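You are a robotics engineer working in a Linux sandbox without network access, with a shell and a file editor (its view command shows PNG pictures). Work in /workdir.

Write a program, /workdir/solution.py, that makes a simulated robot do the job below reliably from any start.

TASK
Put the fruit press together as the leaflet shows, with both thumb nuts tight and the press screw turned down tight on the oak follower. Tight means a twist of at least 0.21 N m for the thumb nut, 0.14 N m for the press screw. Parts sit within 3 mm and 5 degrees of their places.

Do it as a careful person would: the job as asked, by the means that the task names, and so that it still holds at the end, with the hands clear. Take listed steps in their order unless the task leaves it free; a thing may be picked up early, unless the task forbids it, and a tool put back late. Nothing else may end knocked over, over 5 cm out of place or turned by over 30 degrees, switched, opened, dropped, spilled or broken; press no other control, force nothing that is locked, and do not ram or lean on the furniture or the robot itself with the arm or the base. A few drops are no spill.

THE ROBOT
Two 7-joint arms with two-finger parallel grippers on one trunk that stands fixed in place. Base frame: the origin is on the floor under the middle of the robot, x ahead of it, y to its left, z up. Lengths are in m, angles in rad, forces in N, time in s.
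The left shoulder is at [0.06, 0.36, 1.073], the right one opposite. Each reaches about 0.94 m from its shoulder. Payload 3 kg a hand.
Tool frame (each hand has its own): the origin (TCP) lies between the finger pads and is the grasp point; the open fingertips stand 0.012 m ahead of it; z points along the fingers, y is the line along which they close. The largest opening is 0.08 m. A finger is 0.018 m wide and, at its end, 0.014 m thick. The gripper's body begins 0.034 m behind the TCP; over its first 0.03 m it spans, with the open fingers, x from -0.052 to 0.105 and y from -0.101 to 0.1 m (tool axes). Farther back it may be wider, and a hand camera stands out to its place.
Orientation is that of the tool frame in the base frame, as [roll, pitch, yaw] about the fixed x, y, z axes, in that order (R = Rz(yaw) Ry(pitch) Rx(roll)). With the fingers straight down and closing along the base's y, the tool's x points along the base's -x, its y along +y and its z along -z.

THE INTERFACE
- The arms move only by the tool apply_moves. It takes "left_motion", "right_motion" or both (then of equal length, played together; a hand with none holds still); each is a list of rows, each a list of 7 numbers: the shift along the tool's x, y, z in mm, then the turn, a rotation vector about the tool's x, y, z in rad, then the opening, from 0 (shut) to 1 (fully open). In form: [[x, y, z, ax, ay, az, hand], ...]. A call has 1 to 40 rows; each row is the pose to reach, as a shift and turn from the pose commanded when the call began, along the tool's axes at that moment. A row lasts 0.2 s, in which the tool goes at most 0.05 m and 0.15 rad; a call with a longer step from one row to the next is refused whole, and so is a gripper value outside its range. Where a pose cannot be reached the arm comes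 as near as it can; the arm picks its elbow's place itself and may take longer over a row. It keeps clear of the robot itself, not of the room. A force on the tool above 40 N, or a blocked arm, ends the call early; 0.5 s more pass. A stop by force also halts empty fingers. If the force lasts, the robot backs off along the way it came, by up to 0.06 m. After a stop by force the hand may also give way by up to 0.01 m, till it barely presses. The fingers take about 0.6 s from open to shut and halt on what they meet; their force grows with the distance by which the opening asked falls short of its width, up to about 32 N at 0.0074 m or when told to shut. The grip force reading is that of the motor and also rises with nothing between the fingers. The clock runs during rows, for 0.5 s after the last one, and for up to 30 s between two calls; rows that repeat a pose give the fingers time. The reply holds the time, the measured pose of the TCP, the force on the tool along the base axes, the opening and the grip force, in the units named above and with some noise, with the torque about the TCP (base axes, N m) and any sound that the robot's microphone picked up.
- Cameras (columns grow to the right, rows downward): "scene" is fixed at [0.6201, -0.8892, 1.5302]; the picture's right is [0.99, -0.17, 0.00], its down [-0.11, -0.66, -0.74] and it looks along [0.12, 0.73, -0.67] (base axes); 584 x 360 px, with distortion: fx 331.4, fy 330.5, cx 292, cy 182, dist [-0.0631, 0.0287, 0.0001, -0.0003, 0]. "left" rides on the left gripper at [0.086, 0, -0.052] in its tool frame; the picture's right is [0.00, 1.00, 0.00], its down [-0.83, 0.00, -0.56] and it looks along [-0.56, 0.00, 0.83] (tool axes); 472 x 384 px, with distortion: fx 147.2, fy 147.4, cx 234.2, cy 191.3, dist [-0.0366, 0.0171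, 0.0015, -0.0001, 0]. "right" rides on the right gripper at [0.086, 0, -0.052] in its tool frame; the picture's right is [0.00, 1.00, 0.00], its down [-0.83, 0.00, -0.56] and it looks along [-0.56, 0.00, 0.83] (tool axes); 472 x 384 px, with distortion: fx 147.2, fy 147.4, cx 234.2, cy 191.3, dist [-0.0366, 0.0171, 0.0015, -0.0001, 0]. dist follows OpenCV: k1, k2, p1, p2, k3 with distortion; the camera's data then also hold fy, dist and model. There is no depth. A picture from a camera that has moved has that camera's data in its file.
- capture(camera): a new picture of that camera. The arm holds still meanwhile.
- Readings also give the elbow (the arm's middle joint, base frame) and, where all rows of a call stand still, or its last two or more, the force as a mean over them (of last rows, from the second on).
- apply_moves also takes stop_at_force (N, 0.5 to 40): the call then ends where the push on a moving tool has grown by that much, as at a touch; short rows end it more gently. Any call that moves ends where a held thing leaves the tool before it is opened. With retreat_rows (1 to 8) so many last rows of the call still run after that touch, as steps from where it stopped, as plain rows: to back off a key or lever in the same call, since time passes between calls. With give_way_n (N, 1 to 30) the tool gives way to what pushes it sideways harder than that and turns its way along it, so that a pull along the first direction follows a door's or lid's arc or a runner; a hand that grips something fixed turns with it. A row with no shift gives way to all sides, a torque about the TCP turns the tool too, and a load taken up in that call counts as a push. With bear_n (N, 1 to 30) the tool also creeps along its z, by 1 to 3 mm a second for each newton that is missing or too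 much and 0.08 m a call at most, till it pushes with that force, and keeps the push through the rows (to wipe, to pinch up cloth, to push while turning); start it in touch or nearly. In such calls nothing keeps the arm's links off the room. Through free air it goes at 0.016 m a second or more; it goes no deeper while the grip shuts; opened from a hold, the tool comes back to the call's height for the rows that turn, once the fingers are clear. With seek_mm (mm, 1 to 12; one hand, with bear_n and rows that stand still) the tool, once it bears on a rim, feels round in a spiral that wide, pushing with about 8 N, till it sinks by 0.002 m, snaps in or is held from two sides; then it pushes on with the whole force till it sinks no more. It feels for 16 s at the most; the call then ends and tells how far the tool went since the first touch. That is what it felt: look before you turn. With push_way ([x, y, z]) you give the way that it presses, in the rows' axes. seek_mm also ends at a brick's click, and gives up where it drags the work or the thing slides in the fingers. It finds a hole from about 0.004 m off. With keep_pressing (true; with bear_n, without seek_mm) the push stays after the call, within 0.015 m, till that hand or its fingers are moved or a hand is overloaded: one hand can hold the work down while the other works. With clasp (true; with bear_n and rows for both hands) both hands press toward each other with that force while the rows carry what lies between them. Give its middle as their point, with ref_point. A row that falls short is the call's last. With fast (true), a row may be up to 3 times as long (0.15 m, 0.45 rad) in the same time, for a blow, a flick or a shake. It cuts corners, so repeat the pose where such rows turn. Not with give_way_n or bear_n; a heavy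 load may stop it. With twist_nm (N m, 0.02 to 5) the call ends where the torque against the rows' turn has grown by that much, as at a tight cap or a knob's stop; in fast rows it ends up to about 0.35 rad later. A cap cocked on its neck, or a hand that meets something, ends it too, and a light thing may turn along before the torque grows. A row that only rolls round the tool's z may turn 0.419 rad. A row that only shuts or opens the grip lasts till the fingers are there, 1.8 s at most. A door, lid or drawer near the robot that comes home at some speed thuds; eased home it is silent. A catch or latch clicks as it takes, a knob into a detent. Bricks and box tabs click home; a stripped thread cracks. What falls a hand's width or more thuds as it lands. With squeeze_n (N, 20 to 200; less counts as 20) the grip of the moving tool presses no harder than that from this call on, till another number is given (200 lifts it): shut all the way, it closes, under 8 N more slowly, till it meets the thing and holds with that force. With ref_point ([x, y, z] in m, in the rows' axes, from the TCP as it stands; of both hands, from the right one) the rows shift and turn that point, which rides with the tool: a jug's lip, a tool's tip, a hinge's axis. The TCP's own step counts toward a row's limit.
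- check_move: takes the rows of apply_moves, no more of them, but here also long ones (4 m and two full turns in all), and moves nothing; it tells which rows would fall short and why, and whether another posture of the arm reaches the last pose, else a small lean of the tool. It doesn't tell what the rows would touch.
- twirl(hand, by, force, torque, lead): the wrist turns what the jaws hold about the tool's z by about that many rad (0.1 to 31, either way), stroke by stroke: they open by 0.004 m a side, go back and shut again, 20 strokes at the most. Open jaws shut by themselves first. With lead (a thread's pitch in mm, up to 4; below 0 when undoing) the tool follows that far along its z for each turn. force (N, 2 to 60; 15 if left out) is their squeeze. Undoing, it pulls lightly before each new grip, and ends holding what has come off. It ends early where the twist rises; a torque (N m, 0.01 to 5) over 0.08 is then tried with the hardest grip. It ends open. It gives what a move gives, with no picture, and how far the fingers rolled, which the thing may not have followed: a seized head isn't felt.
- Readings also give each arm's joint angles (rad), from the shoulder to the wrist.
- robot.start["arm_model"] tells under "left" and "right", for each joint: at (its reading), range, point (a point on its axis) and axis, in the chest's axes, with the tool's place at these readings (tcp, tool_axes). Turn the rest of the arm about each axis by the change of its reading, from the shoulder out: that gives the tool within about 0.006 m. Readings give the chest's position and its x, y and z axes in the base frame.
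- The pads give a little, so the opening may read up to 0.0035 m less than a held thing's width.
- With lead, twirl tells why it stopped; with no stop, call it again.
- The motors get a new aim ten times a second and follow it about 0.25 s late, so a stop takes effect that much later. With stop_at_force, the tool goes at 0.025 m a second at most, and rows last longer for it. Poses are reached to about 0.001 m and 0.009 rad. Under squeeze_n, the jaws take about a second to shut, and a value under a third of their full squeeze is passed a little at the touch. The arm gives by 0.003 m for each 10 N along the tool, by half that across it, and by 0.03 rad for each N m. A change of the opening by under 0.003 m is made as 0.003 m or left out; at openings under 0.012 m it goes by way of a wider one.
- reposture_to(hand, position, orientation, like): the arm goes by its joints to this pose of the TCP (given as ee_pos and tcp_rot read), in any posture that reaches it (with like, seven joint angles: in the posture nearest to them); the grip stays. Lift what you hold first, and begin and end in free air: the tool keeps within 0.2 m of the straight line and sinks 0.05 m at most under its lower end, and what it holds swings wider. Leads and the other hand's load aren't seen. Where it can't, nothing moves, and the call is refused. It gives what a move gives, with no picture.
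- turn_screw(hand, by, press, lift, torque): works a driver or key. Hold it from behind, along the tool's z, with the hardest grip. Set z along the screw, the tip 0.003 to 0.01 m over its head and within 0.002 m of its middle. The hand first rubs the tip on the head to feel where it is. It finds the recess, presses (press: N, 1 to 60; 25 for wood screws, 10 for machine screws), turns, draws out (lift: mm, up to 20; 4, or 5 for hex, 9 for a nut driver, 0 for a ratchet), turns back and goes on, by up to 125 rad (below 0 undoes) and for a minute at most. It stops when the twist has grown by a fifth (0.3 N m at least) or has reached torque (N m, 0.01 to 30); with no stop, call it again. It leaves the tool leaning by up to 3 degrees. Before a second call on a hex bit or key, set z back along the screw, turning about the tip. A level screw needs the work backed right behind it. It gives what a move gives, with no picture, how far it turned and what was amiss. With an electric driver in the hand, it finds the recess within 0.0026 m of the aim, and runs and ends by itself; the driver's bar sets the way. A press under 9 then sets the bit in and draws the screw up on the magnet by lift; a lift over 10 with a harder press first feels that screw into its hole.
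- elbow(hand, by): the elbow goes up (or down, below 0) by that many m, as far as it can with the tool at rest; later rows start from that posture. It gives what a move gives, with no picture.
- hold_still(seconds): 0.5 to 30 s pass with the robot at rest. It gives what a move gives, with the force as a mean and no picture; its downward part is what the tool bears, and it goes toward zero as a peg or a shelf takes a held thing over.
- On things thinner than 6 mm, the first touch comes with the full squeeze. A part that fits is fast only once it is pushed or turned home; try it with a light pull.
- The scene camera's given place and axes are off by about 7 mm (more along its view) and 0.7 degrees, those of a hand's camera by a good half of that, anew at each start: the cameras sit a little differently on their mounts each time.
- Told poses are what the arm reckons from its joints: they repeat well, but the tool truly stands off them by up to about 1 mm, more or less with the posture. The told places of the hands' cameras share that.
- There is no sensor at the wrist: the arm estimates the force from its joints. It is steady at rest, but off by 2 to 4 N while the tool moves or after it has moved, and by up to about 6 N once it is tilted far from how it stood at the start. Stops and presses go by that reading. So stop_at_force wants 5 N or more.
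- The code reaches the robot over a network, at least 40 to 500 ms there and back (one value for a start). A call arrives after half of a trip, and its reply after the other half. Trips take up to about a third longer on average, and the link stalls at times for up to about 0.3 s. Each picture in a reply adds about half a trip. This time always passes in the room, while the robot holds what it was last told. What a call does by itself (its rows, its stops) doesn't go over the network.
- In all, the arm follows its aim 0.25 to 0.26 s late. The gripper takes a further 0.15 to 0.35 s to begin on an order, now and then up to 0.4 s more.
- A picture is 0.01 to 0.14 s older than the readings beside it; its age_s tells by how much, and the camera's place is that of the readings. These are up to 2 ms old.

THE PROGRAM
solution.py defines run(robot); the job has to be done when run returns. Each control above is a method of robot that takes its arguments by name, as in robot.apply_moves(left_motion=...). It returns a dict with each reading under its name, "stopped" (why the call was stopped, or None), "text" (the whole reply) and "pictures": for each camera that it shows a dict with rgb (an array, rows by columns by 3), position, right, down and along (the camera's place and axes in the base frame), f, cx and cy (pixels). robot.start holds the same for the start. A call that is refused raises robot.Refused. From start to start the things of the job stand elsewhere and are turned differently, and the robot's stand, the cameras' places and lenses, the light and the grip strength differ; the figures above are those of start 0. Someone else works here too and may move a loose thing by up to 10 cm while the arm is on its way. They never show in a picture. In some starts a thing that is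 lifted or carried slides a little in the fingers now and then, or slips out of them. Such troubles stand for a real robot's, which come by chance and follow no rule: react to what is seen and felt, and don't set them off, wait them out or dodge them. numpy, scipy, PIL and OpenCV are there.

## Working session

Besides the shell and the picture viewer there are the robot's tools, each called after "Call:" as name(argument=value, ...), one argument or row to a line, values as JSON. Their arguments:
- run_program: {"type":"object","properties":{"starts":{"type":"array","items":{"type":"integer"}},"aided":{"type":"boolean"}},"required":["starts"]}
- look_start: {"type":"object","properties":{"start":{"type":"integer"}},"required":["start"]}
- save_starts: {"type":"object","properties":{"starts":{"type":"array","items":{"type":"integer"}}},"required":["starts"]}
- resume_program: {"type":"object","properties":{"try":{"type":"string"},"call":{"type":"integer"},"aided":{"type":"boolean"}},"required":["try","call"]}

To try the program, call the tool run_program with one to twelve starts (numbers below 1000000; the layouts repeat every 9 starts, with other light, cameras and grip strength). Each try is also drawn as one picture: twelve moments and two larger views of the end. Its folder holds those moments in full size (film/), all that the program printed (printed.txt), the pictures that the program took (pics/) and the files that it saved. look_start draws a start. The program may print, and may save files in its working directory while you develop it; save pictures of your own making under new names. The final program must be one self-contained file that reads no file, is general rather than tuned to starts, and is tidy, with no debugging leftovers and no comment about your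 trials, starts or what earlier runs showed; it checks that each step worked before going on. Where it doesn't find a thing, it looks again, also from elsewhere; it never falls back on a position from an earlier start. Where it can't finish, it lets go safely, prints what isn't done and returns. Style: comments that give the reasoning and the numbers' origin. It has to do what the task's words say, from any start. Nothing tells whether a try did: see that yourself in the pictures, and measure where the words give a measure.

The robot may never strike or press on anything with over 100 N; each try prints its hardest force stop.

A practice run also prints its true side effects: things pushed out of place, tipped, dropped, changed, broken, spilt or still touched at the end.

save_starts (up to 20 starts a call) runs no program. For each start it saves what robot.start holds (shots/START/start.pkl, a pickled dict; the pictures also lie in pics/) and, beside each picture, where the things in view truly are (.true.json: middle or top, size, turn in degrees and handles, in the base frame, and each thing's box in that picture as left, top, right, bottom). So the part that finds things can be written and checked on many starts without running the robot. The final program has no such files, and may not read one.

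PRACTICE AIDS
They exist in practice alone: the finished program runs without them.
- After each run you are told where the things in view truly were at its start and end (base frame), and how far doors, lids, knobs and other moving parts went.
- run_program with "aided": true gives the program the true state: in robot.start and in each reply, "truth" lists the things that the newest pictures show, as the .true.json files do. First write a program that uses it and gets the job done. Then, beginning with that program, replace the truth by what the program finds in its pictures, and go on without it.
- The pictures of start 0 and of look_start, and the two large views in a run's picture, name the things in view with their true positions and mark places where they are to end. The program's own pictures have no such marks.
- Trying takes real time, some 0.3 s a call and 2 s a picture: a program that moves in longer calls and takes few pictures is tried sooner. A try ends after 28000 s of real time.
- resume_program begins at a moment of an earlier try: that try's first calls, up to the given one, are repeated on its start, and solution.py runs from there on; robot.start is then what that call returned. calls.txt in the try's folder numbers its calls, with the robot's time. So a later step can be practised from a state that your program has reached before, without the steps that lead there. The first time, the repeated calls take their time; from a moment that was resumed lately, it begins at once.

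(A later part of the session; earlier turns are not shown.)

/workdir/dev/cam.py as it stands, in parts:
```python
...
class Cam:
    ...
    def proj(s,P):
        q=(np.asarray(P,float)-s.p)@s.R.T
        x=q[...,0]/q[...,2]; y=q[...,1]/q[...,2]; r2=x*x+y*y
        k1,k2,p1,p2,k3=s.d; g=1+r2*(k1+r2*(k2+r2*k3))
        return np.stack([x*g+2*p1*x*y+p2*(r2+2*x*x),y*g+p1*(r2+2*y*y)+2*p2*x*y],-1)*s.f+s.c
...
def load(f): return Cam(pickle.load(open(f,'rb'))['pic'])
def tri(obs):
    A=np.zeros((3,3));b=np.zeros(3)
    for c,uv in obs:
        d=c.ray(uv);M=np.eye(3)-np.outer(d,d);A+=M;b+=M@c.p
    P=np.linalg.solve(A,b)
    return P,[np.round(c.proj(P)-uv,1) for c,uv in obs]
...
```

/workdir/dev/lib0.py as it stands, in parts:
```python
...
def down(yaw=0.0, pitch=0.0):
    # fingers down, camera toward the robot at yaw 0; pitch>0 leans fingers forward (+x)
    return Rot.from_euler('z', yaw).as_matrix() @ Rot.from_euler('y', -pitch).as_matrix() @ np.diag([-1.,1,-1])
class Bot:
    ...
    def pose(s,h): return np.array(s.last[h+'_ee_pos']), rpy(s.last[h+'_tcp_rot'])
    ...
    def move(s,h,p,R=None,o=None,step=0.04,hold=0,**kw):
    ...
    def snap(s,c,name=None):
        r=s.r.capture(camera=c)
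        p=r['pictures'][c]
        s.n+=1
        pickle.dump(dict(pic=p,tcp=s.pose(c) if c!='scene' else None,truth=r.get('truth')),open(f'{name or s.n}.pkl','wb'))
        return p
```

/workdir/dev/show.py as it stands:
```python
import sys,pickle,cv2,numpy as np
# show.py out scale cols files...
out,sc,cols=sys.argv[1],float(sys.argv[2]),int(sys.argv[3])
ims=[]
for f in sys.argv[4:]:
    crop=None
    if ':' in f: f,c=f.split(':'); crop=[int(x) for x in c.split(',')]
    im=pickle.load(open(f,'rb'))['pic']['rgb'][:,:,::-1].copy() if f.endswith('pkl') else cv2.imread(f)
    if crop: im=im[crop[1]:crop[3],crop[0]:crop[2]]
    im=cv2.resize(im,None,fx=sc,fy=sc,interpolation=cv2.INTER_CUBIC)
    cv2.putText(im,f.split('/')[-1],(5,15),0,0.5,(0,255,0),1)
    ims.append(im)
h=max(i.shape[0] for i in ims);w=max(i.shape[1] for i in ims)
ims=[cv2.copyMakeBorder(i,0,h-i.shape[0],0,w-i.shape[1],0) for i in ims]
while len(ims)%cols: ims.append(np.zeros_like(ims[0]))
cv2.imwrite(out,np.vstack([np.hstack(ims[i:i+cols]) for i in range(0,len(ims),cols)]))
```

View /workdir/tmp/leaf.png

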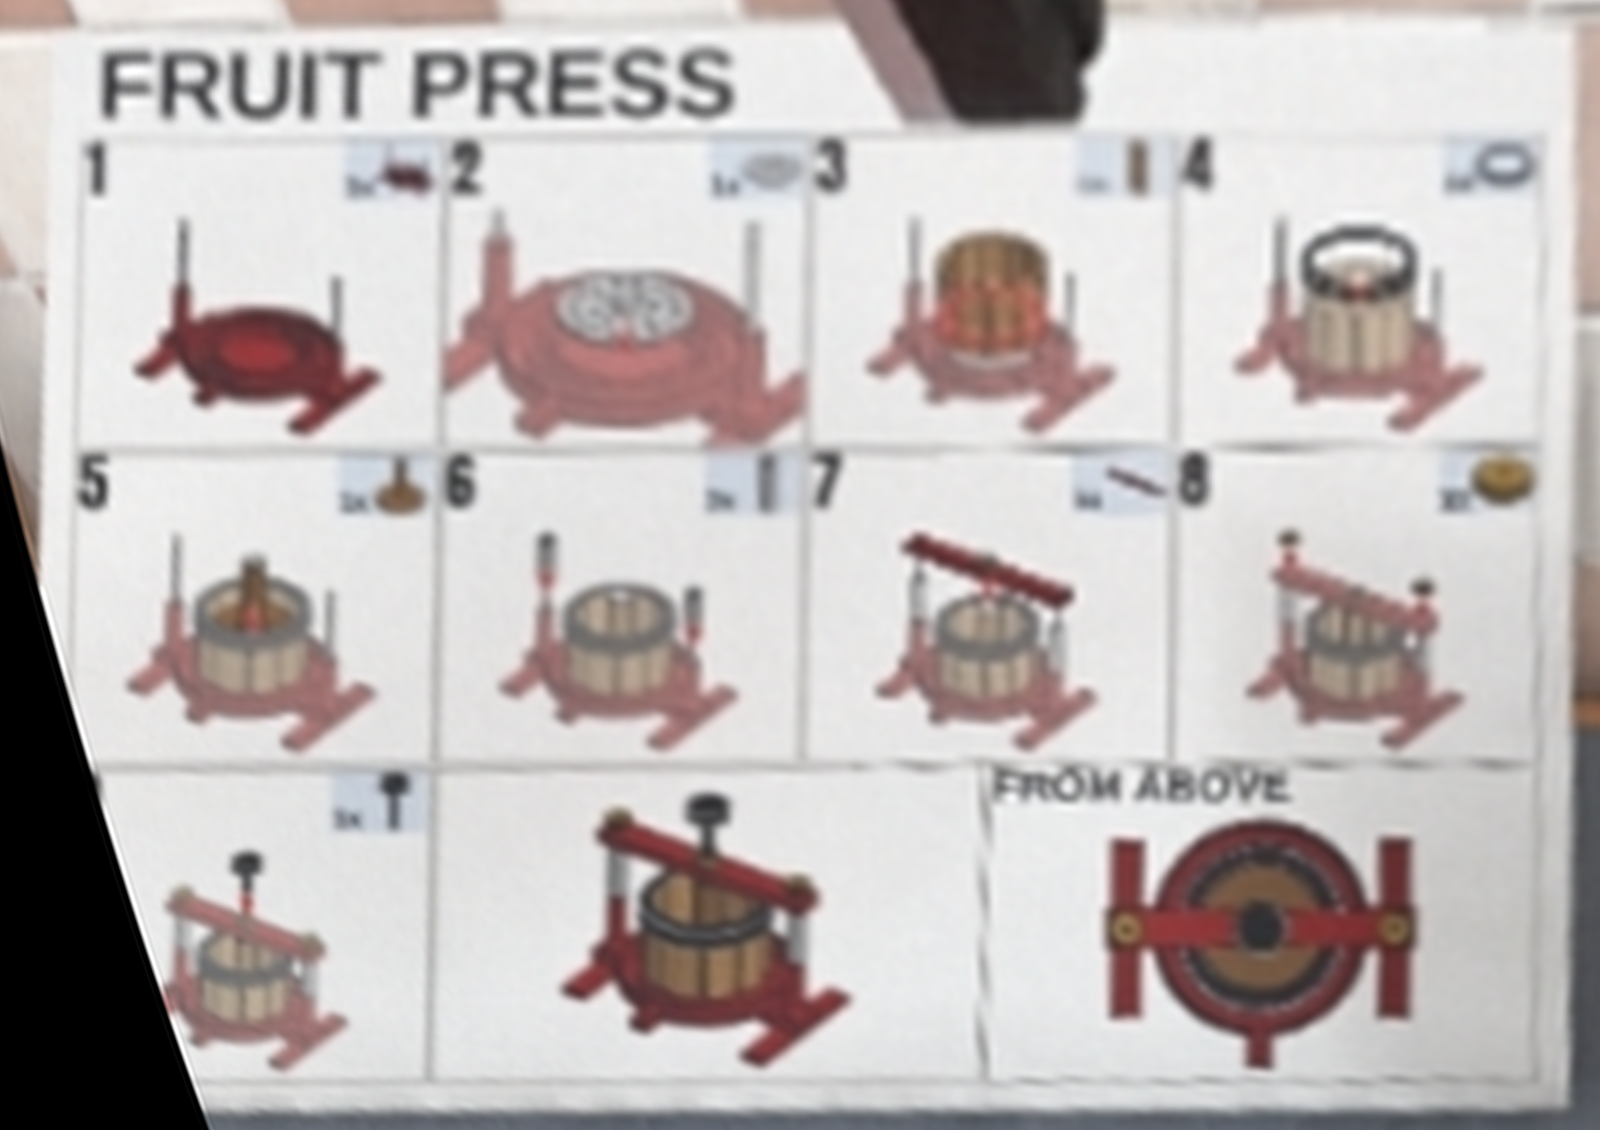

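```bash
cd /workdir; cat >> dev/lib0.py <<'E'
SH={'left':np.array([0.06,0.36,1.073]),'right':np.array([0.06,-0.36,1.073])}
def stretch(h,p,R):
    z=R[:,2]; v=np.array(p)-0.207*z-SH[h]; a=v@z; rho=np.linalg.norm(v-a*z)
    return np.hypot(a,rho-0.088)
def camat(c,R):
    return np.array(c)-R@np.array([0.086,0,-0.052])
def lean(yaw,ang,toward):
    # fingers lean by ang toward the horizontal direction 'toward'
    ax=np.array([np.sin(toward),-np.cos(toward),0])
    return Rot.from_rotvec(ax*ang).as_matrix()@down(yaw)
E
cat > dev/e2.py <<'E'
def run(robot):
    b=Bot(robot)
    t0=time.time()
    A=np.array([0.770,-0.040])
    # base with the right hand
    k=0
    for p,yaw,pit in [((0.76,-0.04,0.97),0,0),((0.74,-0.06,0.97),0.7,0),((0.74,-0.05,0.97),1.5,0),((0.72,-0.06,0.97),2.2,0),((0.74,-0.05,0.97),0,0),((0.74,-0.06,0.97),-0.8,0),((0.74,-0.05,0.97),-1.5,0),((0.70,-0.05,1.0),0,0.4),((0.72,-0.05,1.02),0,-0.3),((0.765,-0.04,0.97),0.15,0),((0.765,-0.04,0.85),0.15,0),((0.765,-0.04,0.81),0.15,0),((0.765,-0.04,0.97),0.15,0),((0.64,-0.06,0.97),0.15,0),((0.62,-0.06,0.82),0.15,0.5),((0.60,-0.06,0.86),0.15,0.9),((0.62,-0.06,1.0),0.15,0.2)]:
        R=down(yaw,pit)
        r=b.move('right',p,R,hold=1); print(k,round(stretch('right',p,R),3),r['right_ee_pos'],r['right_joint angles'])
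        b.snap('right',f'r{k:02d}'); k+=1
    for p,yaw,pit in [((0.70,-0.30,0.95),0,0),((0.70,-0.30,0.9),1.2,0),((0.70,-0.30,0.9),-1.2,0),((0.74,-0.30,0.89),0.1,0),((0.80,-0.35,0.92),1.2,0),((0.82,-0.33,0.92),0.0,0.2),((0.82,-0.45,0.92),1.5,0.0),((0.80,-0.46,0.82),1.57,0.0),((0.70,-0.50,0.80),0,0.0),((0.66,-0.50,0.80),0,0.6),((0.66,-0.50,1.0),0,0.0)]:
        R=down(yaw,pit)
        r=b.move('right',p,R,hold=1); print(k,round(stretch('right',p,R),3),r['right_ee_pos'],r['right_joint angles'])
        b.snap('right',f'r{k:02d}'); k+=1
    k=0
    for p,yaw,pit in [((0.68,0.35,1.0),0,0),((0.68,0.35,0.93),-1.3,0),((0.70,0.40,0.93),1.3,0),((0.72,0.41,0.92),0,0),((0.60,0.42,0.92),0,0.6),((0.70,0.52,0.92),-1.57,0),((0.70,0.52,0.80),-1.57,0.5),((0.70,0.52,0.95),-1.57,0.0),((0.82,0.30,0.93),0,0),((0.82,0.30,0.93),-1.2,0),((0.83,0.40,0.93),1.0,0),((0.90,0.25,0.90),0,0.3),((0.7,0.3,1.05),0,0)]:
        R=down(yaw,pit)
        r=b.move('left',p,R,hold=1); print(k,round(stretch('left',p,R),3),r['left_ee_pos'],r['left_joint angles'])
        b.snap('left',f'l{k:02d}'); k+=1
    # the right hand seen by the left camera
    b.move('left',(0.62,0.12,1.10),down(-1.57,0.9))
    for k,yaw in enumerate([0,1.57,3.0,-1.4]):
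        if k==3: b.move('right',(0.62,-0.12,1.08),down(1.0,0))
        b.move('right',(0.62,-0.12,1.08),down(yaw,0))
        p=b.snap('left',f'g{k}')
        pickle.dump(b.pose('right'),open(f'g{k}_r.pk','wb'))
    print(time.time()-t0)
E
cat dev/lib0.py dev/e2.py > solution.py
```

```text
(no output)
```

Call:
run_program(
  starts=[0],
)

```text
start 0: the program ran to its end; ended at 134 s after 92 calls; force stops 0; side effects: none; picture: runs/005_start0/film.png
truly, at the start (base frame, m): press base middle [0.753, -0.043, 0.843], turned -81.0 degrees; pierced drain disc middle [0.91, 0.425, 0.748], turned -96.0 degrees; basket stave middle [0.627, 0.289, 0.8], turned -99.0 degrees; basket stave middle [0.616, 0.228, 0.8], turned -99.0 degrees; basket stave middle [0.678, 0.281, 0.8], turned -99.0 degrees; basket stave middle [0.668, 0.22, 0.8], turned -99.0 degrees; basket stave middle [0.729, 0.272, 0.8], turned -99.0 degrees; basket stave middle [0.719, 0.211, 0.8], turned -99.0 degrees; basket stave middle [0.631, -0.271, 0.8], turned -84.0 degrees; basket stave middle [0.638, -0.333, 0.8], turned -84.0 degrees; basket stave middle [0.683, -0.266, 0.8], turned -84.0 degrees; basket stave middle [0.689, -0.327, 0.8], turned -84.0 degrees; basket stave middle [0.734, -0.26, 0.8], turned -84.0 degrees; black hoop middle [0.88, 0.216, 0.75], turned -91.0 degrees; oak follower middle [0.87, -0.297, 0.799], turned -83.0 degrees; red crossbar middle [0.838, -0.424, 0.753], turned 0.0 degrees
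truly, at the end (base frame, m): press base middle [0.753, -0.043, 0.843], turned -81.0 degrees; pierced drain disc middle [0.91, 0.425, 0.748], turned -96.0 degrees; basket stave middle [0.627, 0.289, 0.8], turned -99.0 degrees; basket stave middle [0.616, 0.228, 0.8], turned -99.0 degrees; basket stave middle [0.678, 0.281, 0.8], turned -99.0 degrees; basket stave middle [0.668, 0.22, 0.8], turned -99.0 degrees; basket stave middle [0.729, 0.272, 0.8], turned -99.0 degrees; basket stave middle [0.719, 0.211, 0.8], turned -99.0 degrees; basket stave middle [0.631, -0.271, 0.8], turned -84.0 degrees; basket stave middle [0.638, -0.333, 0.8], turned -84.0 degrees; basket stave middle [0.683, -0.266, 0.8], turned -84.0 degrees; basket stave middle [0.689, -0.327, 0.8], turned -84.0 degrees; basket stave middle [0.734, -0.26, 0.8], turned -84.0 degrees; black hoop middle [0.88, 0.216, 0.75], turned -91.0 degrees; oak follower middle [0.87, -0.297, 0.799], turned -83.0 degrees; red crossbar middle [0.838, -0.424, 0.753], turned 0.0 degrees
319]
12 0.694 [0.7655, -0.0408, 0.9703] [0.368, 0.878, 0.099, 0.995, -0.073, 1.272, 0.302]
13 0.574 [0.6399, -0.0595, 0.9702] [0.372, 0.417, 0.12, 1.765, -0.066, 0.962, 0.37]
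14 0.477 [0.6194, -0.0601, 0.8192] [0.82, 0.62, -0.384, 2.14, -0.52, -0.056, 0.925]
15 0.429 [0.6007, -0.0602, 0.8599] [1.497, 0.944, -1.012, 2.332, -0.223, -0.546, 1.119]
16 0.523 [0.6186, -0.0594, 1.0007] [0.674, 0.248, -0.176, 1.993, -0.051, 0.717, 0.391]
17 0.561 [0.7002, -0.3006, 0.9493] [0.323, 0.424, -0.255, 1.827, 0.138, 0.904, 0.002]
18 0.556 [0.7004, -0.2994, 0.8992] [0.168, 0.492, -0.079, 1.845, 0.047, 0.81, -1.133]
19 0.556 [0.7002, -0.2996, 0.9008] [0.536, 0.543, -0.485, 1.841, 0.332, 0.838, 1.084]
20 0.595 [0.7395, -0.3003, 0.8894] [0.278, 0.625, -0.222, 1.667, 0.169, 0.866, -0.115]
21 0.654 [0.8003, -0.351, 0.9205] [0.056, 0.763, -0.059, 1.323, 0.042, 1.059, -1.204]
22 0.634 [0.8201, -0.3292, 0.9201] [0.236, 0.738, -0.25, 1.449, 0.223, 0.782, -0.073]
23 0.679 [0.8201, -0.4508, 0.9194] [-0.131, 0.869, 0.017, 1.136, -0.012, 1.136, -1.616]
24 0.66 [0.8001, -0.4595, 0.8199] [-0.133, 0.932, -0.003, 1.293, 0.007, 0.911, -1.71]
25 0.571 [0.6993, -0.5, 0.8004] [0.049, 0.728, -0.283, 1.777, 0.298, 0.681, -0.396]
26 0.454 [0.6607, -0.5006, 0.801] [-0.738, 0.73, 0.595, 2.208, 0.553, -0.33, -0.969]
27 0.545 [0.6601, -0.4988, 0.9989] [0.028, 0.281, -0.274, 1.902, 0.089, 0.967, -0.284]
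0 0.549 [0.6803, 0.3501, 0.9987] [-0.419, 0.318, 0.473, 1.878, -0.171, 0.988, 0.129]
1 0.536 [0.6801, 0.3503, 0.9304] [-0.543, 0.45, 0.602, 1.929, -0.333, 0.859, -1.066]
2 0.557 [0.7001, 0.3999, 0.9302] [-0.199, 0.44, 0.148, 1.841, -0.077, 0.866, 1.29]
3 0.576 [0.7196, 0.4102, 0.9202] [-0.393, 0.538, 0.361, 1.751, -0.243, 0.897, 0.073]
4 0.356 [0.5999, 0.4198, 0.92] [-0.529, 0.197, 0.353, 2.583, -0.22, -0.22, 0.03]
5 0.574 [0.7005, 0.5194, 0.9198] [-1.059, 0.792, 0.991, 1.721, -0.754, 1.056, -1.382]
6 0.609 [0.6998, 0.5209, 0.8005] [-1.141, 1.203, 1.014, 1.574, -0.567, 1.019, -1.662]
7 0.578 [0.7007, 0.5204, 0.9501] [-1.08, 0.757, 1.03, 1.705, -0.719, 1.108, -1.393]
8 0.677 [0.8198, 0.2991, 0.9302] [-0.328, 0.963, 0.682, 1.133, -0.581, 1.23, 0.325]
9 0.677 [0.8201, 0.2999, 0.9297] [-0.4, 1.025, 0.831, 1.121, -0.723, 1.276, -0.831]
10 0.686 [0.8304, 0.4005, 0.9304] [-0.354, 0.958, 0.524, 1.059, -0.449, 1.229, 1.127]
11 0.702 [0.8996, 0.2498, 0.8993] [-0.157, 1.169, 0.609, 0.874, -0.709, 0.955, 0.379]
12 0.585 [0.6995, 0.2996, 1.0502] [-0.661, 0.443, 0.887, 1.705, -0.367, 1.171, 0.323]
93.20167803764343
```

```bash
cd /workdir/runs/005_start0; python3 ../../dev/show.py ../../tmp/a.png 2 2 r10.pkl:0,0,472,310 r11.pkl:0,0,472,310 r14.pkl:0,0,472,310 r15.pkl:0,0,472,310; python3 ../../dev/show.py ../../tmp/b.png 2 2 g?.pkl:60,0,412,310
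```

```text
Traceback (most recent call last):
  File "/workdir/runs/005_start0/../../dev/show.py", line 8, in <module>
    im=pickle.load(open(f,'rb'))['pic']['rgb'][:,:,::-1].copy() if f.endswith('pkl') else cv2.imread(f)
                   ~~~~^^^^^^^^
FileNotFoundError: [Errno 2] No such file or directory: 'g?.pkl'
```

View /workdir/tmp/a.png

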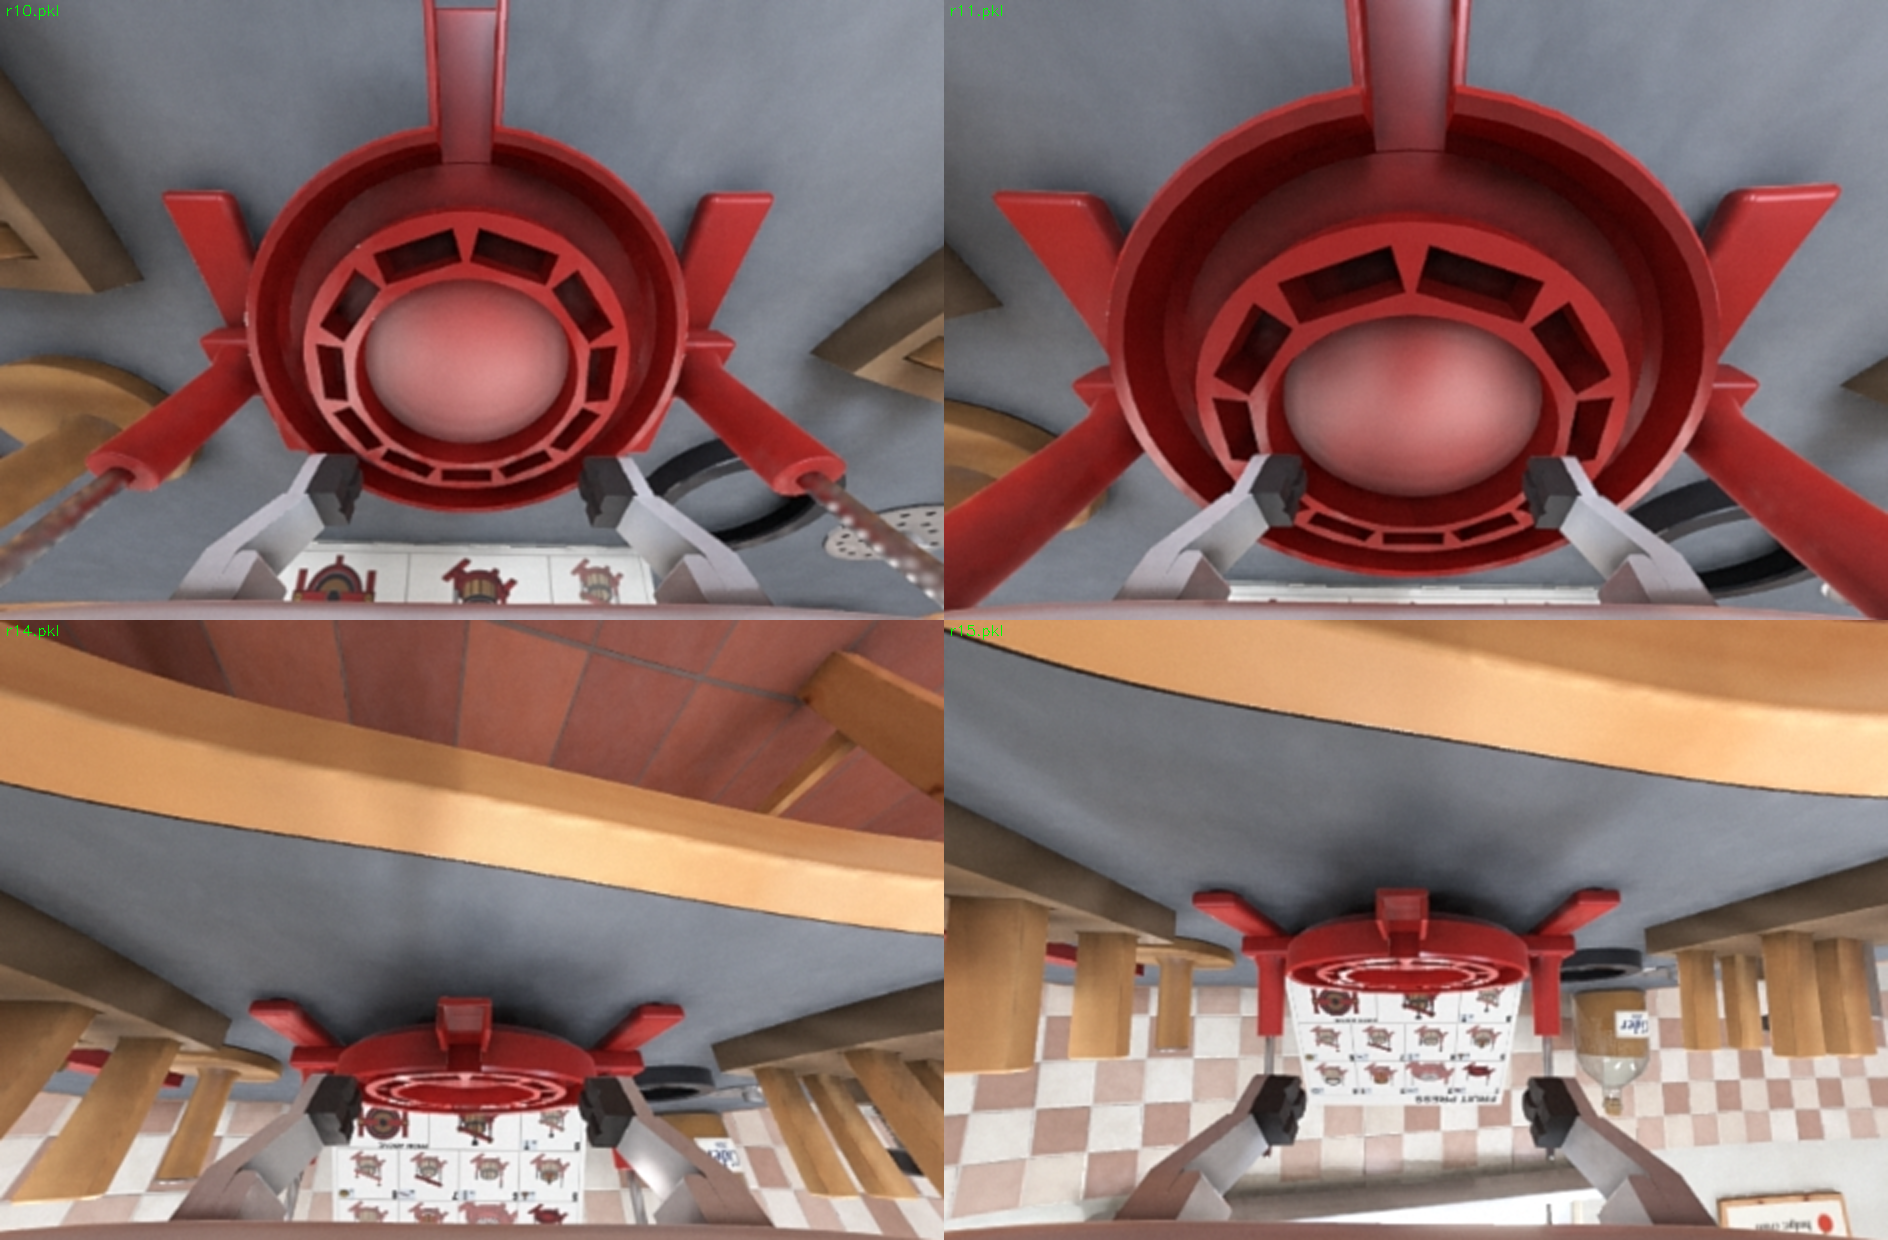

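View /workdir/tmp/b.png

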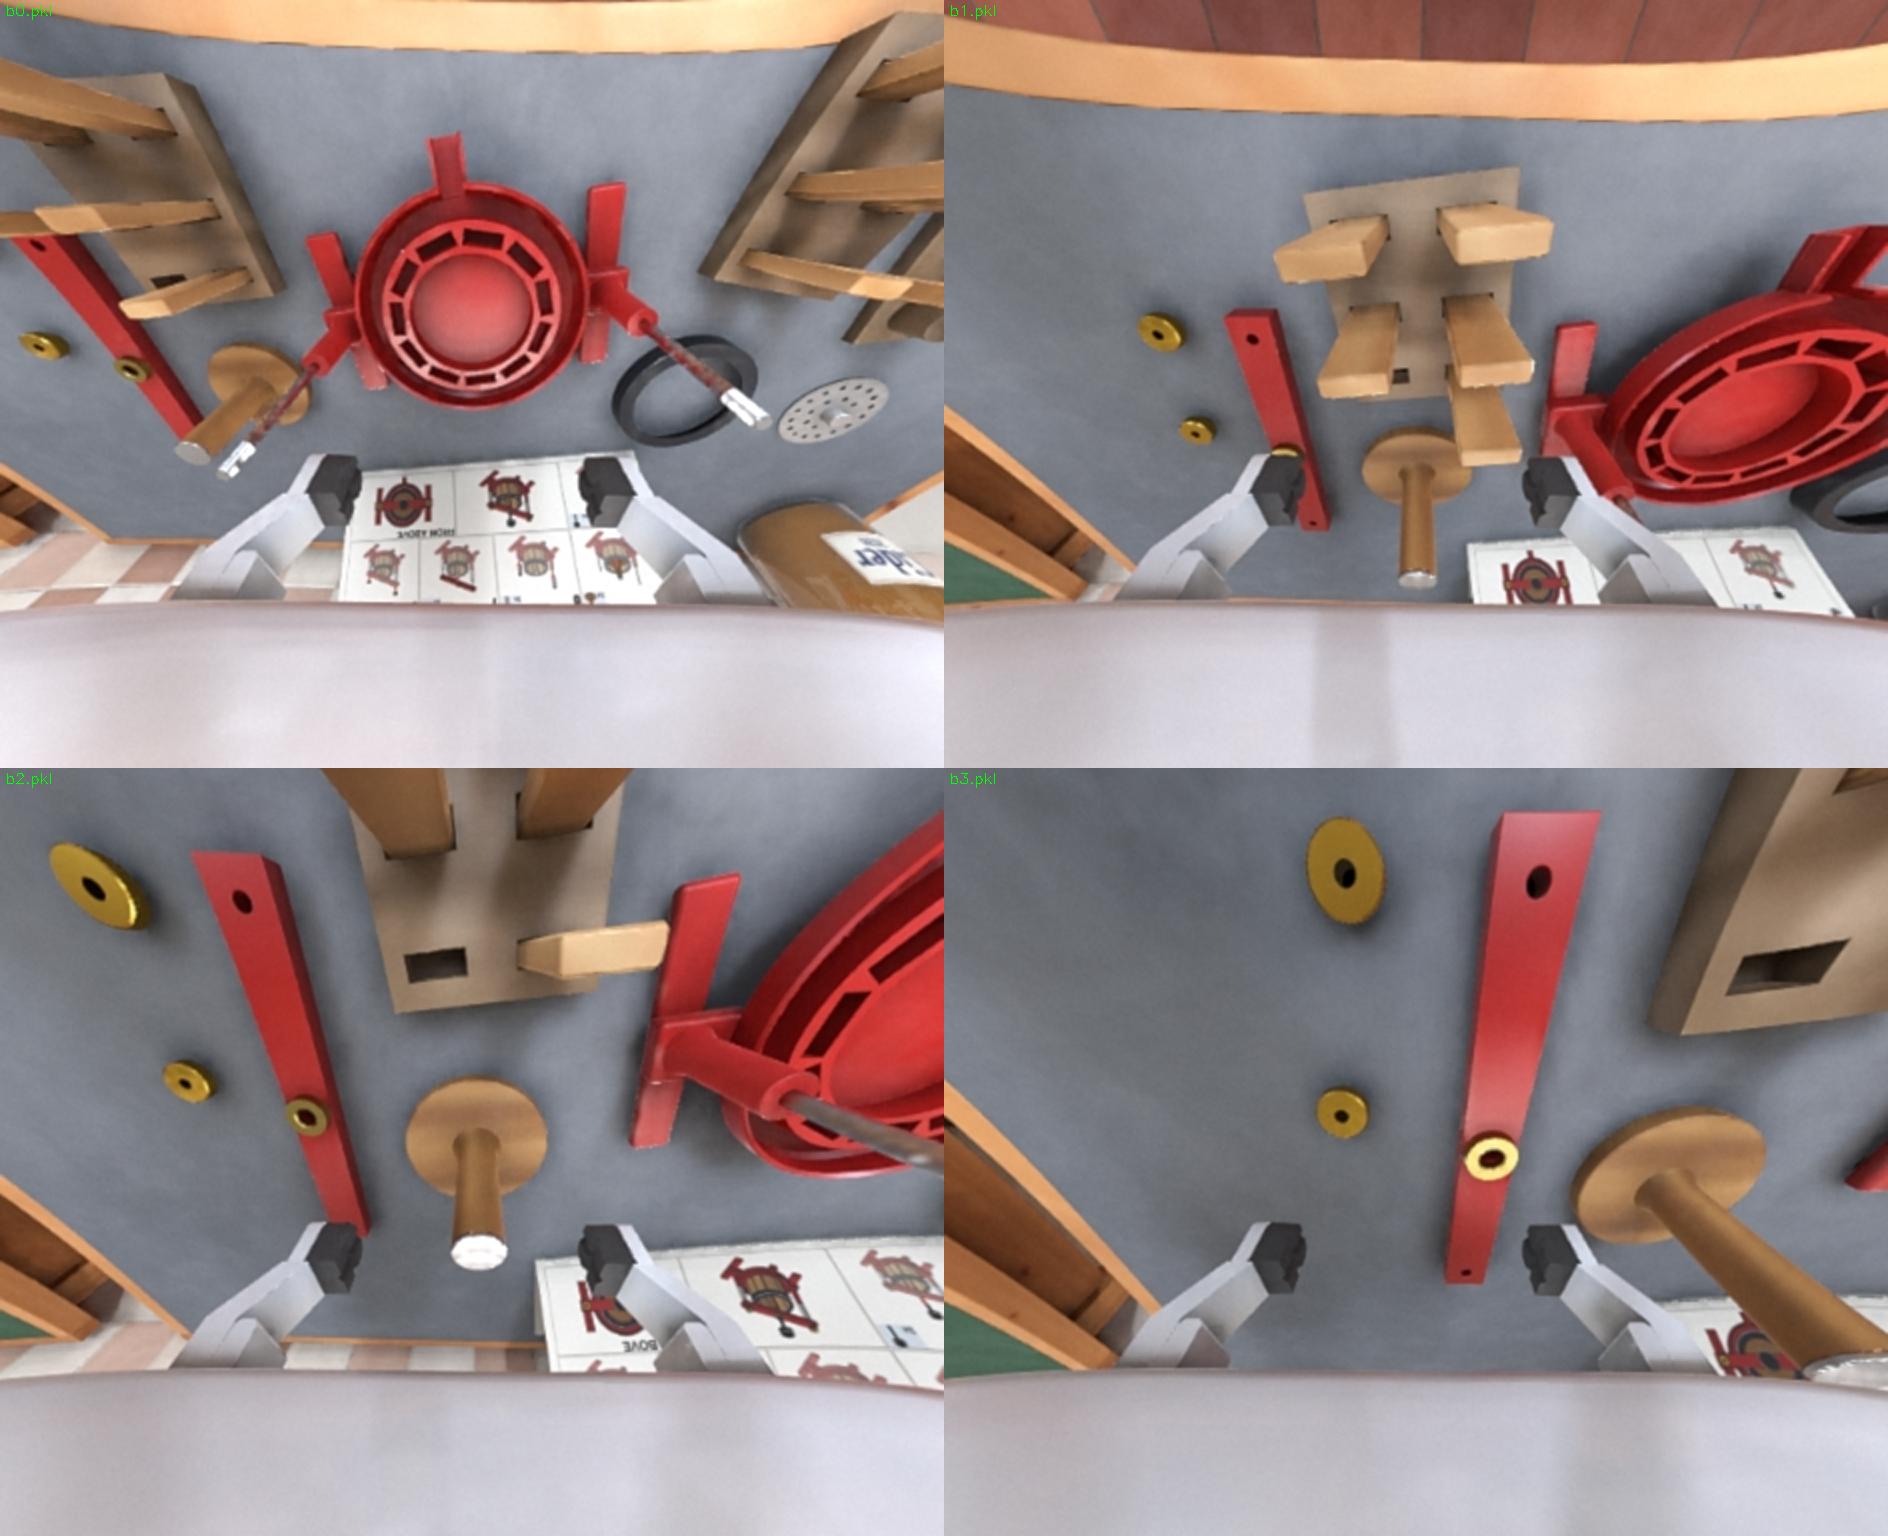

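```bash
cd /workdir/runs/005_start0; python3 ../../dev/show.py ../../tmp/b.png 1.5 2 g0.pkl:0,0,472,310 g1.pkl:0,0,472,310 g2.pkl:0,0,472,310 g3.pkl:0,0,472,310
```

```text
(no output)
```

View /workdir/tmp/b.png

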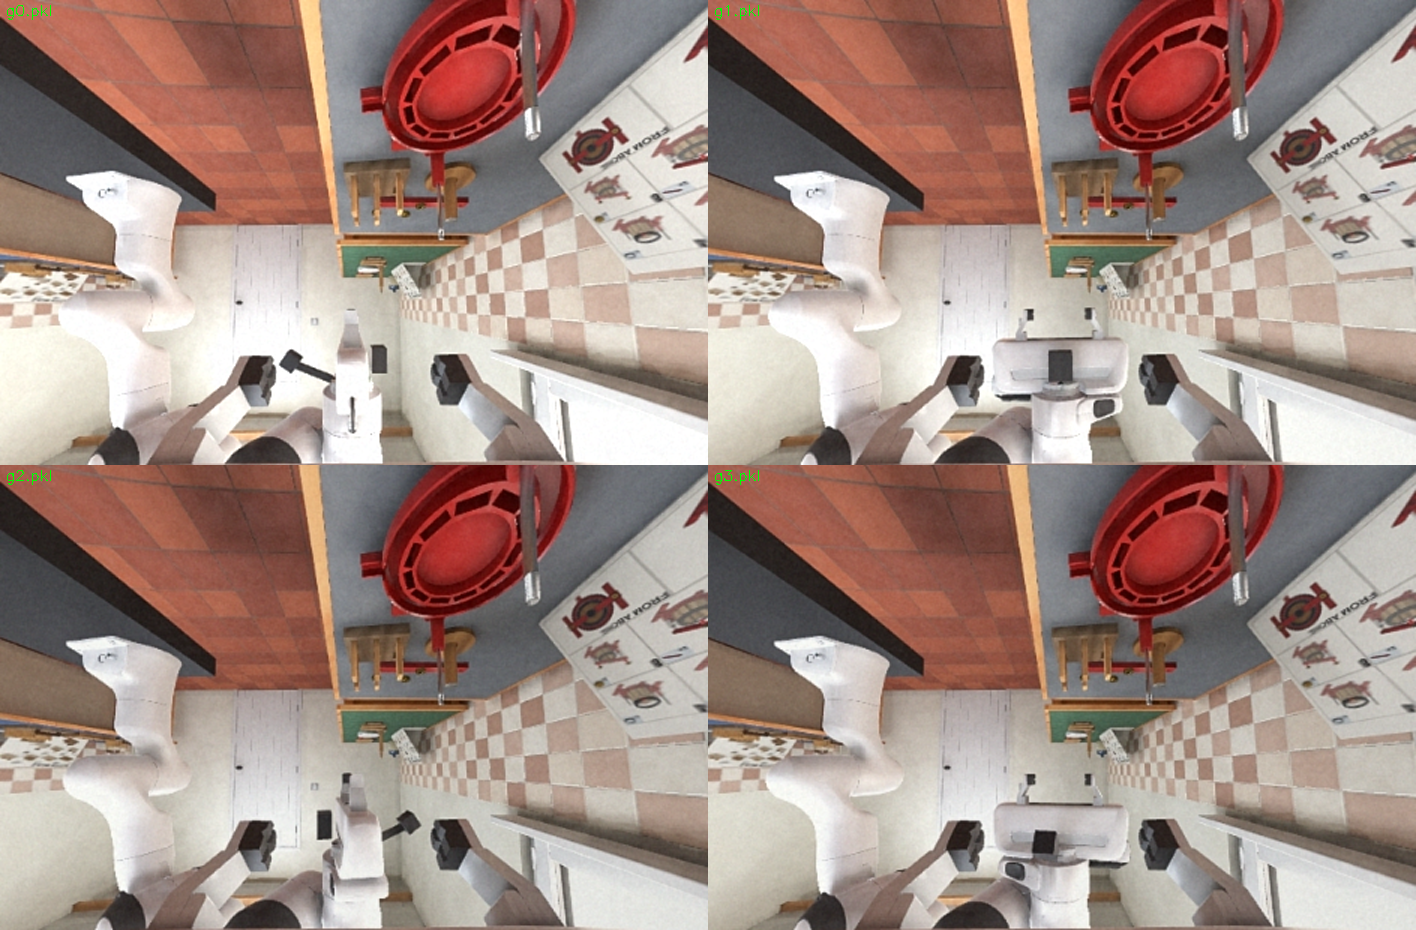

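```bash
cd /workdir; cat > dev/fit0.py <<'E'
import sys; sys.path.insert(0,'/workdir/dev')
import numpy as np, cv2, pickle, copy
from cam import *
from scipy.spatial.transform import Rotation as Rot
from scipy.optimize import least_squares
from scipy.ndimage import map_coordinates
def corr(c,x):
    d=copy.copy(c); d.R=Rot.from_rotvec(x[3:6]).as_matrix()@c.R; d.p=c.p+c.R.T@x[:3]; return d
def circle(cx,cy,z,r,n=40,sgn=1):
    a=np.arange(n)*2*np.pi/n; N=np.stack([np.cos(a),np.sin(a),0*a],1)
    P=np.array([cx,cy,z])+r*N
    return P,np.cross([0,0,1],N),N*sgn
def seg(A,B,N,n,m=0.12):
    A,B=np.array(A,float),np.array(B,float); t=np.linspace(m,1-m,n)[:,None]
    return A+t*(B-A),np.tile((B-A)/np.linalg.norm(B-A),(n,1)),np.tile(N,(n,1))
def cat(L): return [np.vstack(x) for x in zip(*L)]
def rect(c,yaw,a,b,na,nb,sgn=1):
    u=np.array([np.cos(yaw),np.sin(yaw),0]);v=np.array([-u[1],u[0],0]);c=np.array(c,float)
    return cat([seg(c+s*b/2*v-a/2*u,c+s*b/2*v+a/2*u,s*v*sgn,na) for s in(1,-1)]+[seg(c+s*a/2*u-b/2*v,c+s*a/2*u+b/2*v,s*u*sgn,nb,0.3) for s in(1,-1)])
def sil(cam,cx,cy,z0,z1,r,n):
    d=np.array([cx,cy])-cam.p[:2];L=np.linalg.norm(d);d/=L;o=[]
    for s in(1,-1):
        N=np.array([*(-d*r/L+s*np.array([-d[1],d[0]])*np.sqrt(1-(r/L)**2)),0])
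        o.append(seg(np.array([cx,cy,z0])+r*N,np.array([cx,cy,z1])+r*N,N,n))
    return cat(o)
def measure(c,E,rng,chan=None):
    P,T,N=E; uv=c.proj(P); t=c.proj(P+1e-4*T)-uv; t/=np.linalg.norm(t,axis=1,keepdims=True)
    n=np.stack([-t[:,1],t[:,0]],1); n*=np.sign(((c.proj(P+1e-4*N)-uv)*n).sum(1))[:,None]
    s=np.arange(-rng-1,rng+1.01,0.25)
    X=uv[:,None,None]+s[None,:,None,None]*n[:,None,None]+np.array([-1,0,1])[None,None,:,None]*t[:,None,None]
    X=X.reshape(len(P),-1,2).astype(np.float32)
    pr=cv2.remap(c.rgb.astype(np.float32),X[...,0],X[...,1],cv2.INTER_CUBIC).reshape(len(P),len(s),3,3).mean(2)
    g=pr[:,4:]-pr[:,:-4]; s=s[2:-2]
    g=g@np.array(chan,float) if chan is not None else np.linalg.norm(g,axis=2)
    k=np.argmax(g[:,1:-1],1)+1; i=np.arange(len(P)); a,b,d=g[i,k-1],g[i,k],g[i,k+1]
    off=s[k]+0.25*np.clip(0.5*(a-d)/np.minimum(a-2*b+d,-1e-6),-1,1)
    q=(P-c.p)@c.R.T
    ok=(b>8)&(b>=a)&(b>=d)&(uv[:,0]>4)&(uv[:,0]<467)&(uv[:,1]>4)&(uv[:,1]<296)&(q[:,2]>0.02)&(np.hypot(q[:,0],q[:,1])<2.1*q[:,2])
    ok&=~((uv[:,1]>222)&(abs(uv[:,0]-234)>48)&(abs(uv[:,0]-234)<90+(uv[:,1]-222)*0.9))
    return uv+off[:,None]*n,n,ok
def fit(cams,model,par,free,cal,calfree=False,rngs=(5,3,2,1.5,1.5),verbose=True):
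    par=dict(par);cal=np.array(cal,float)
    for rng in rngs:
        obs=[]
        for c in cams:
            cc=corr(c,cal); obs.append([measure(cc,E,rng,ch) for E,ch in model(par,cc)])
        def res(x):
            p=dict(par);p.update(zip(free,x)); k=x[len(free):] if calfree else cal; o=[]
            for c,ob in zip(cams,obs):
                cc=corr(c,k)
                for (E,ch),(m,n,ok) in zip(model(p,cc),ob): o.append(((cc.proj(E[0][ok])-m[ok])*n[ok]).sum(1))
            return np.concatenate(o)
        r=least_squares(res,[par[k] for k in free]+(list(cal) if calfree else []),loss='cauchy',f_scale=0.25*rng,x_scale=0.001,max_nfev=15)
        par.update(zip(free,r.x))
        if calfree: cal=r.x[len(free):]
    if verbose:
        print('n',len(r.fun),'mad',np.median(abs(r.fun)).round(3),{k:round(float(par[k]),4) for k in free}); 
        if calfree: print('cal',cal.round(4).tolist())
    return par,cal
def draw(cams,model,par,cal,out='/workdir/tmp/a.png',sc=3,size=None,cols=3):
    ims=[]
    for c in cams:
        cc=corr(c,cal); im=cv2.resize(c.rgb[:,:,::-1],None,fx=sc,fy=sc,interpolation=cv2.INTER_CUBIC); U=[]
        for E,ch in model(par,cc):
            for u in cc.proj(E[0]):
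                if abs(u).max()<2000: cv2.circle(im,tuple(((u+.5)*sc*8-4).astype(int)),8,(0,255,0),-1,cv2.LINE_AA,3); U.append(u)
        if size:
            m=(np.median(U,0)*sc).astype(int); im=cv2.getRectSubPix(im,size,(float(m[0]),float(m[1])))
        ims.append(im)
    while len(ims)%cols: ims.append(ims[0]*0)
    cv2.imwrite(out,np.vstack([np.hstack(ims[i:i+cols]) for i in range(0,len(ims),cols)]))
E
cat > tmp/g.py <<'E'
import sys; sys.path.insert(0,'dev')
from fit0 import *
r='runs/005_start0/'
ims=[]
for k in (0,1):
    c=load(r+f'g{k}.pkl'); p,R=pickle.load(open(r+f'g{k}_r.pk','rb'))
    a=np.arange(-0.14,0.14,0.0004); b=np.arange(-0.2,0.03,0.0004)
    A,B=np.meshgrid(a,b)
    P=p+A[...,None]*R[:,k]+B[...,None]*R[:,2]
    uv=c.proj(P).astype(np.float32); im=cv2.remap(c.rgb,uv[...,0],uv[...,1],cv2.INTER_CUBIC)[:,:,::-1].copy()
    for v in np.arange(-0.12,0.13,0.02): 
        for w in np.arange(-0.2,0.03,0.02): cv2.circle(im,(int((v+.14)/.0004),int((w+.2)/.0004)),2 if abs(v)>1e-6 and abs(w)>1e-6 else 4,(0,160,0),-1)
    ims.append(im)
cv2.imwrite('tmp/b.png',np.hstack(ims))
c0,c1,c2=[load(r+f'r{k:02d}.pkl') for k in(9,10,11)]
h=lambda x,y:np.array([x%944,y%620])/2-0.25
print(tri([(c1,h(464,262)),(c2,h(1411,293))]))
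print(tri([(c1,h(375,254)),(c2,h(1279,291))]))
print(tri([(c1,h(164,192)),(c2,h(995,192))]))
print(tri([(c1,h(773,193)),(c2,h(1840,186))]))
print(tri([(c1,h(430,125)),(c2,h(1354,86))]))
E
python3 tmp/g.py
```

```text
(array([ 0.70368262, -0.05038611,  0.78805966]), [array([ 0.5, -0. ]), array([-0.7,  0.1])])
(array([ 0.7047122, -0.0810429,  0.7947179]), [array([0.7, 0.9]), array([-1.2, -1.2])])
(array([ 0.70259551, -0.1874297 ,  0.74669143]), [array([0.1, 0.2]), array([-0.2, -0.3])])
(array([0.66254264, 0.08169929, 0.7488401 ]), [array([-0.4,  0.7]), array([ 0.9, -1.1])])
(array([ 0.66532115, -0.06741811,  0.77793807]), [array([ 0.1, -0.1]), array([-0.1,  0.1])])
```

View /workdir/tmp/b.png

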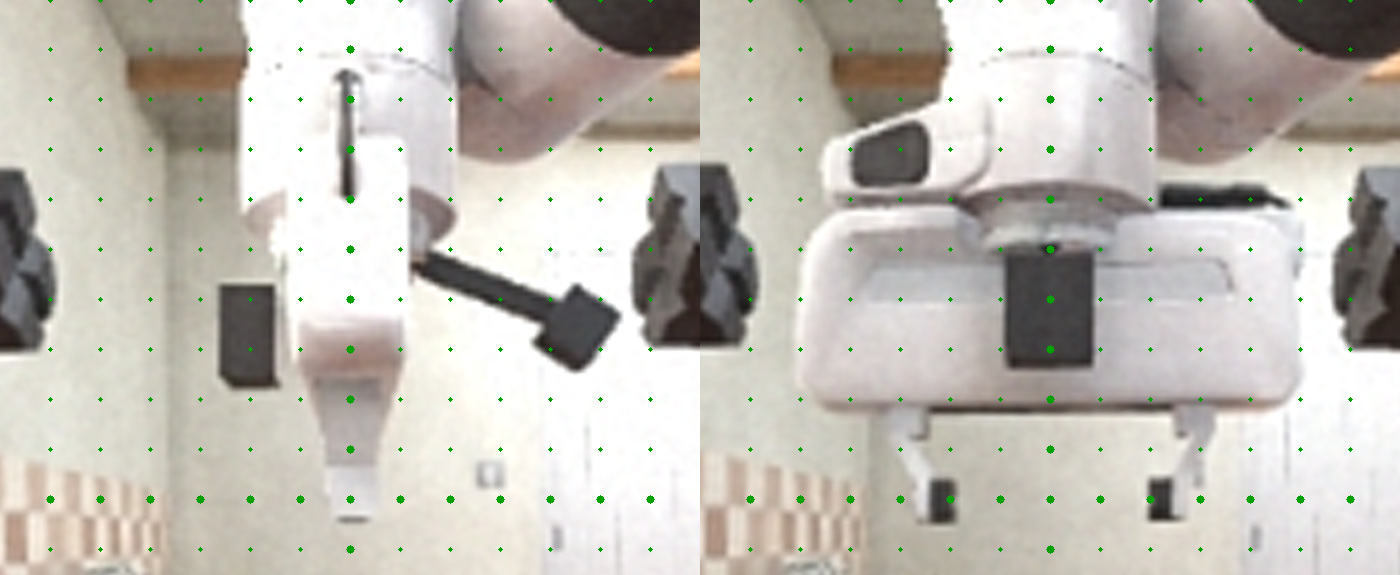

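```bash
cd /workdir; cat > tmp/fb.py <<'E'
import sys; sys.path.insert(0,'dev')
from fit0 import *
r='runs/005_start0/'
cams=[load(r+f'r{k:02d}.pkl') for k in range(14)]
def sock(p,c):
    L=[]
    for k in range(11):
        a=p['yaw']+k*2*np.pi/11
        L.append(rect([p['x']+p['rs']*np.cos(a),p['y']+p['rs']*np.sin(a),p['zr']],a+np.pi/2,p['w'],p['t'],5,2))
    return [(cat(L),(1,0,0))]
def rings(p,c):
    return sock(p,c)+[(circle(p['x'],p['y'],p['zr'],p['ro'],40,-1),(1,0,0)),(circle(p['x'],p['y'],p['zb'],p['rb'],60,-1),(1,-.5,-.5))]
def posts(p,c):
    o=rings(p,c)
    for s in(1,-1):
        x,y=p['x']-s*p['d']*np.sin(p['yaw']),p['y']+s*p['d']*np.cos(p['yaw'])
        o+=[(sil(c,x,y,0.80,0.835,p['rp'],5),(-1,.5,.5)),(sil(c,x,y,0.86,0.92,p['rr'],8),None),(circle(x,y,p['zp'],p['rp'],16),None)]
    return o
p=dict(x=0.769,y=-0.041,yaw=np.radians(9),rs=0.061,zr=0.786,w=0.034,t=0.014,ro=0.076,zb=0.782,rb=0.1,d=0.125,rp=0.012,rr=0.004,zp=0.845)
p,cal=fit([cams[i] for i in(0,9,10)],sock,p,['x','y','yaw','rs','zr'],np.zeros(6),rngs=(4,3,2))
p,cal=fit(cams,sock,p,['x','y','yaw','rs','zr','w','t'],cal,True,rngs=(4,3,2,1.5))
p,cal=fit(cams,rings,p,['ro','zb','rb'],cal)
p,cal=fit(cams,posts,p,['d','rp','rr','zp'],cal)
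p,cal=fit(cams,posts,p,list(p),cal,True,rngs=(2,1.5))
pickle.dump((p,cal),open('tmp/base.pk','wb'))
draw([cams[i] for i in(2,10)],posts,p,cal,sc=3,size=(900,700),cols=2)
for c in cams:
    q,_=fit([c],sock,p,['x','y','yaw'],cal,rngs=(1.5,),verbose=False); print([round(1000*(q[k]-p[k]),2) for k in('x','y','yaw')],end=' ')
E
time python3 tmp/fb.py
```

```text
n 460 mad 0.679 {'x': 0.7663, 'y': -0.0406, 'yaw': 0.1451, 'rs': 0.0667, 'zr': 0.7798}
n 2109 mad 0.116 {'x': 0.7669, 'y': -0.0409, 'yaw': 0.1508, 'rs': 0.0657, 'zr': 0.7887, 'w': 0.0317, 't': 0.0118}
cal [-0.0001, 0.0037, -0.004, 0.0063, 0.0002, 0.006]
n 3317 mad 0.129 {'ro': 0.0788, 'zb': 0.7917, 'rb': 0.1023}
n 4198 mad 0.15 {'d': 0.1246, 'rp': 0.011, 'rr': 0.0038, 'zp': 0.8395}
n 4195 mad 0.148 {'x': 0.7669, 'y': -0.0409, 'yaw': 0.152, 'rs': 0.0658, 'zr': 0.7885, 'w': 0.0317, 't': 0.0118, 'ro': 0.0789, 'zb': 0.7915, 'rb': 0.1024, 'd': 0.1247, 'rp': 0.011, 'rr': 0.0038, 'zp': 0.8394}
cal [0.0001, 0.0035, -0.004, 0.0065, 0.0007, 0.007]
[np.float64(-0.32), np.float64(-0.22), np.float64(-0.92)] [np.float64(0.05), np.float64(0.19), np.float64(-0.59)] [np.float64(0.04), np.float64(-0.26), np.float64(-0.89)] [np.float64(0.07), np.float64(0.02), np.float64(-0.26)] [np.float64(0.14), np.float64(0.13), np.float64(0.1)] [np.float64(0.17), np.float64(0.06), np.float64(-0.27)] [np.float64(-0.07), np.float64(-0.13), np.float64(-0.31)] [np.float64(0.12), np.float64(-0.08), np.float64(0.44)] [np.float64(0.26), np.float64(0.02), np.float64(-1.11)] [np.float64(-0.53), np.float64(-0.08), np.float64(0.01)] [np.float64(-0.09), np.float64(0.06), np.float64(-0.75)] [np.float64(-0.04), np.float64(0.15), np.float64(-0.96)] [np.float64(0.16), np.float64(-0.16), np.float64(-0.67)] [np.float64(-0.37), np.float64(-0.03), np.float64(-0.86)] 
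real	0m21.866s
user	0m25.051s
sys	0m0.076s
```

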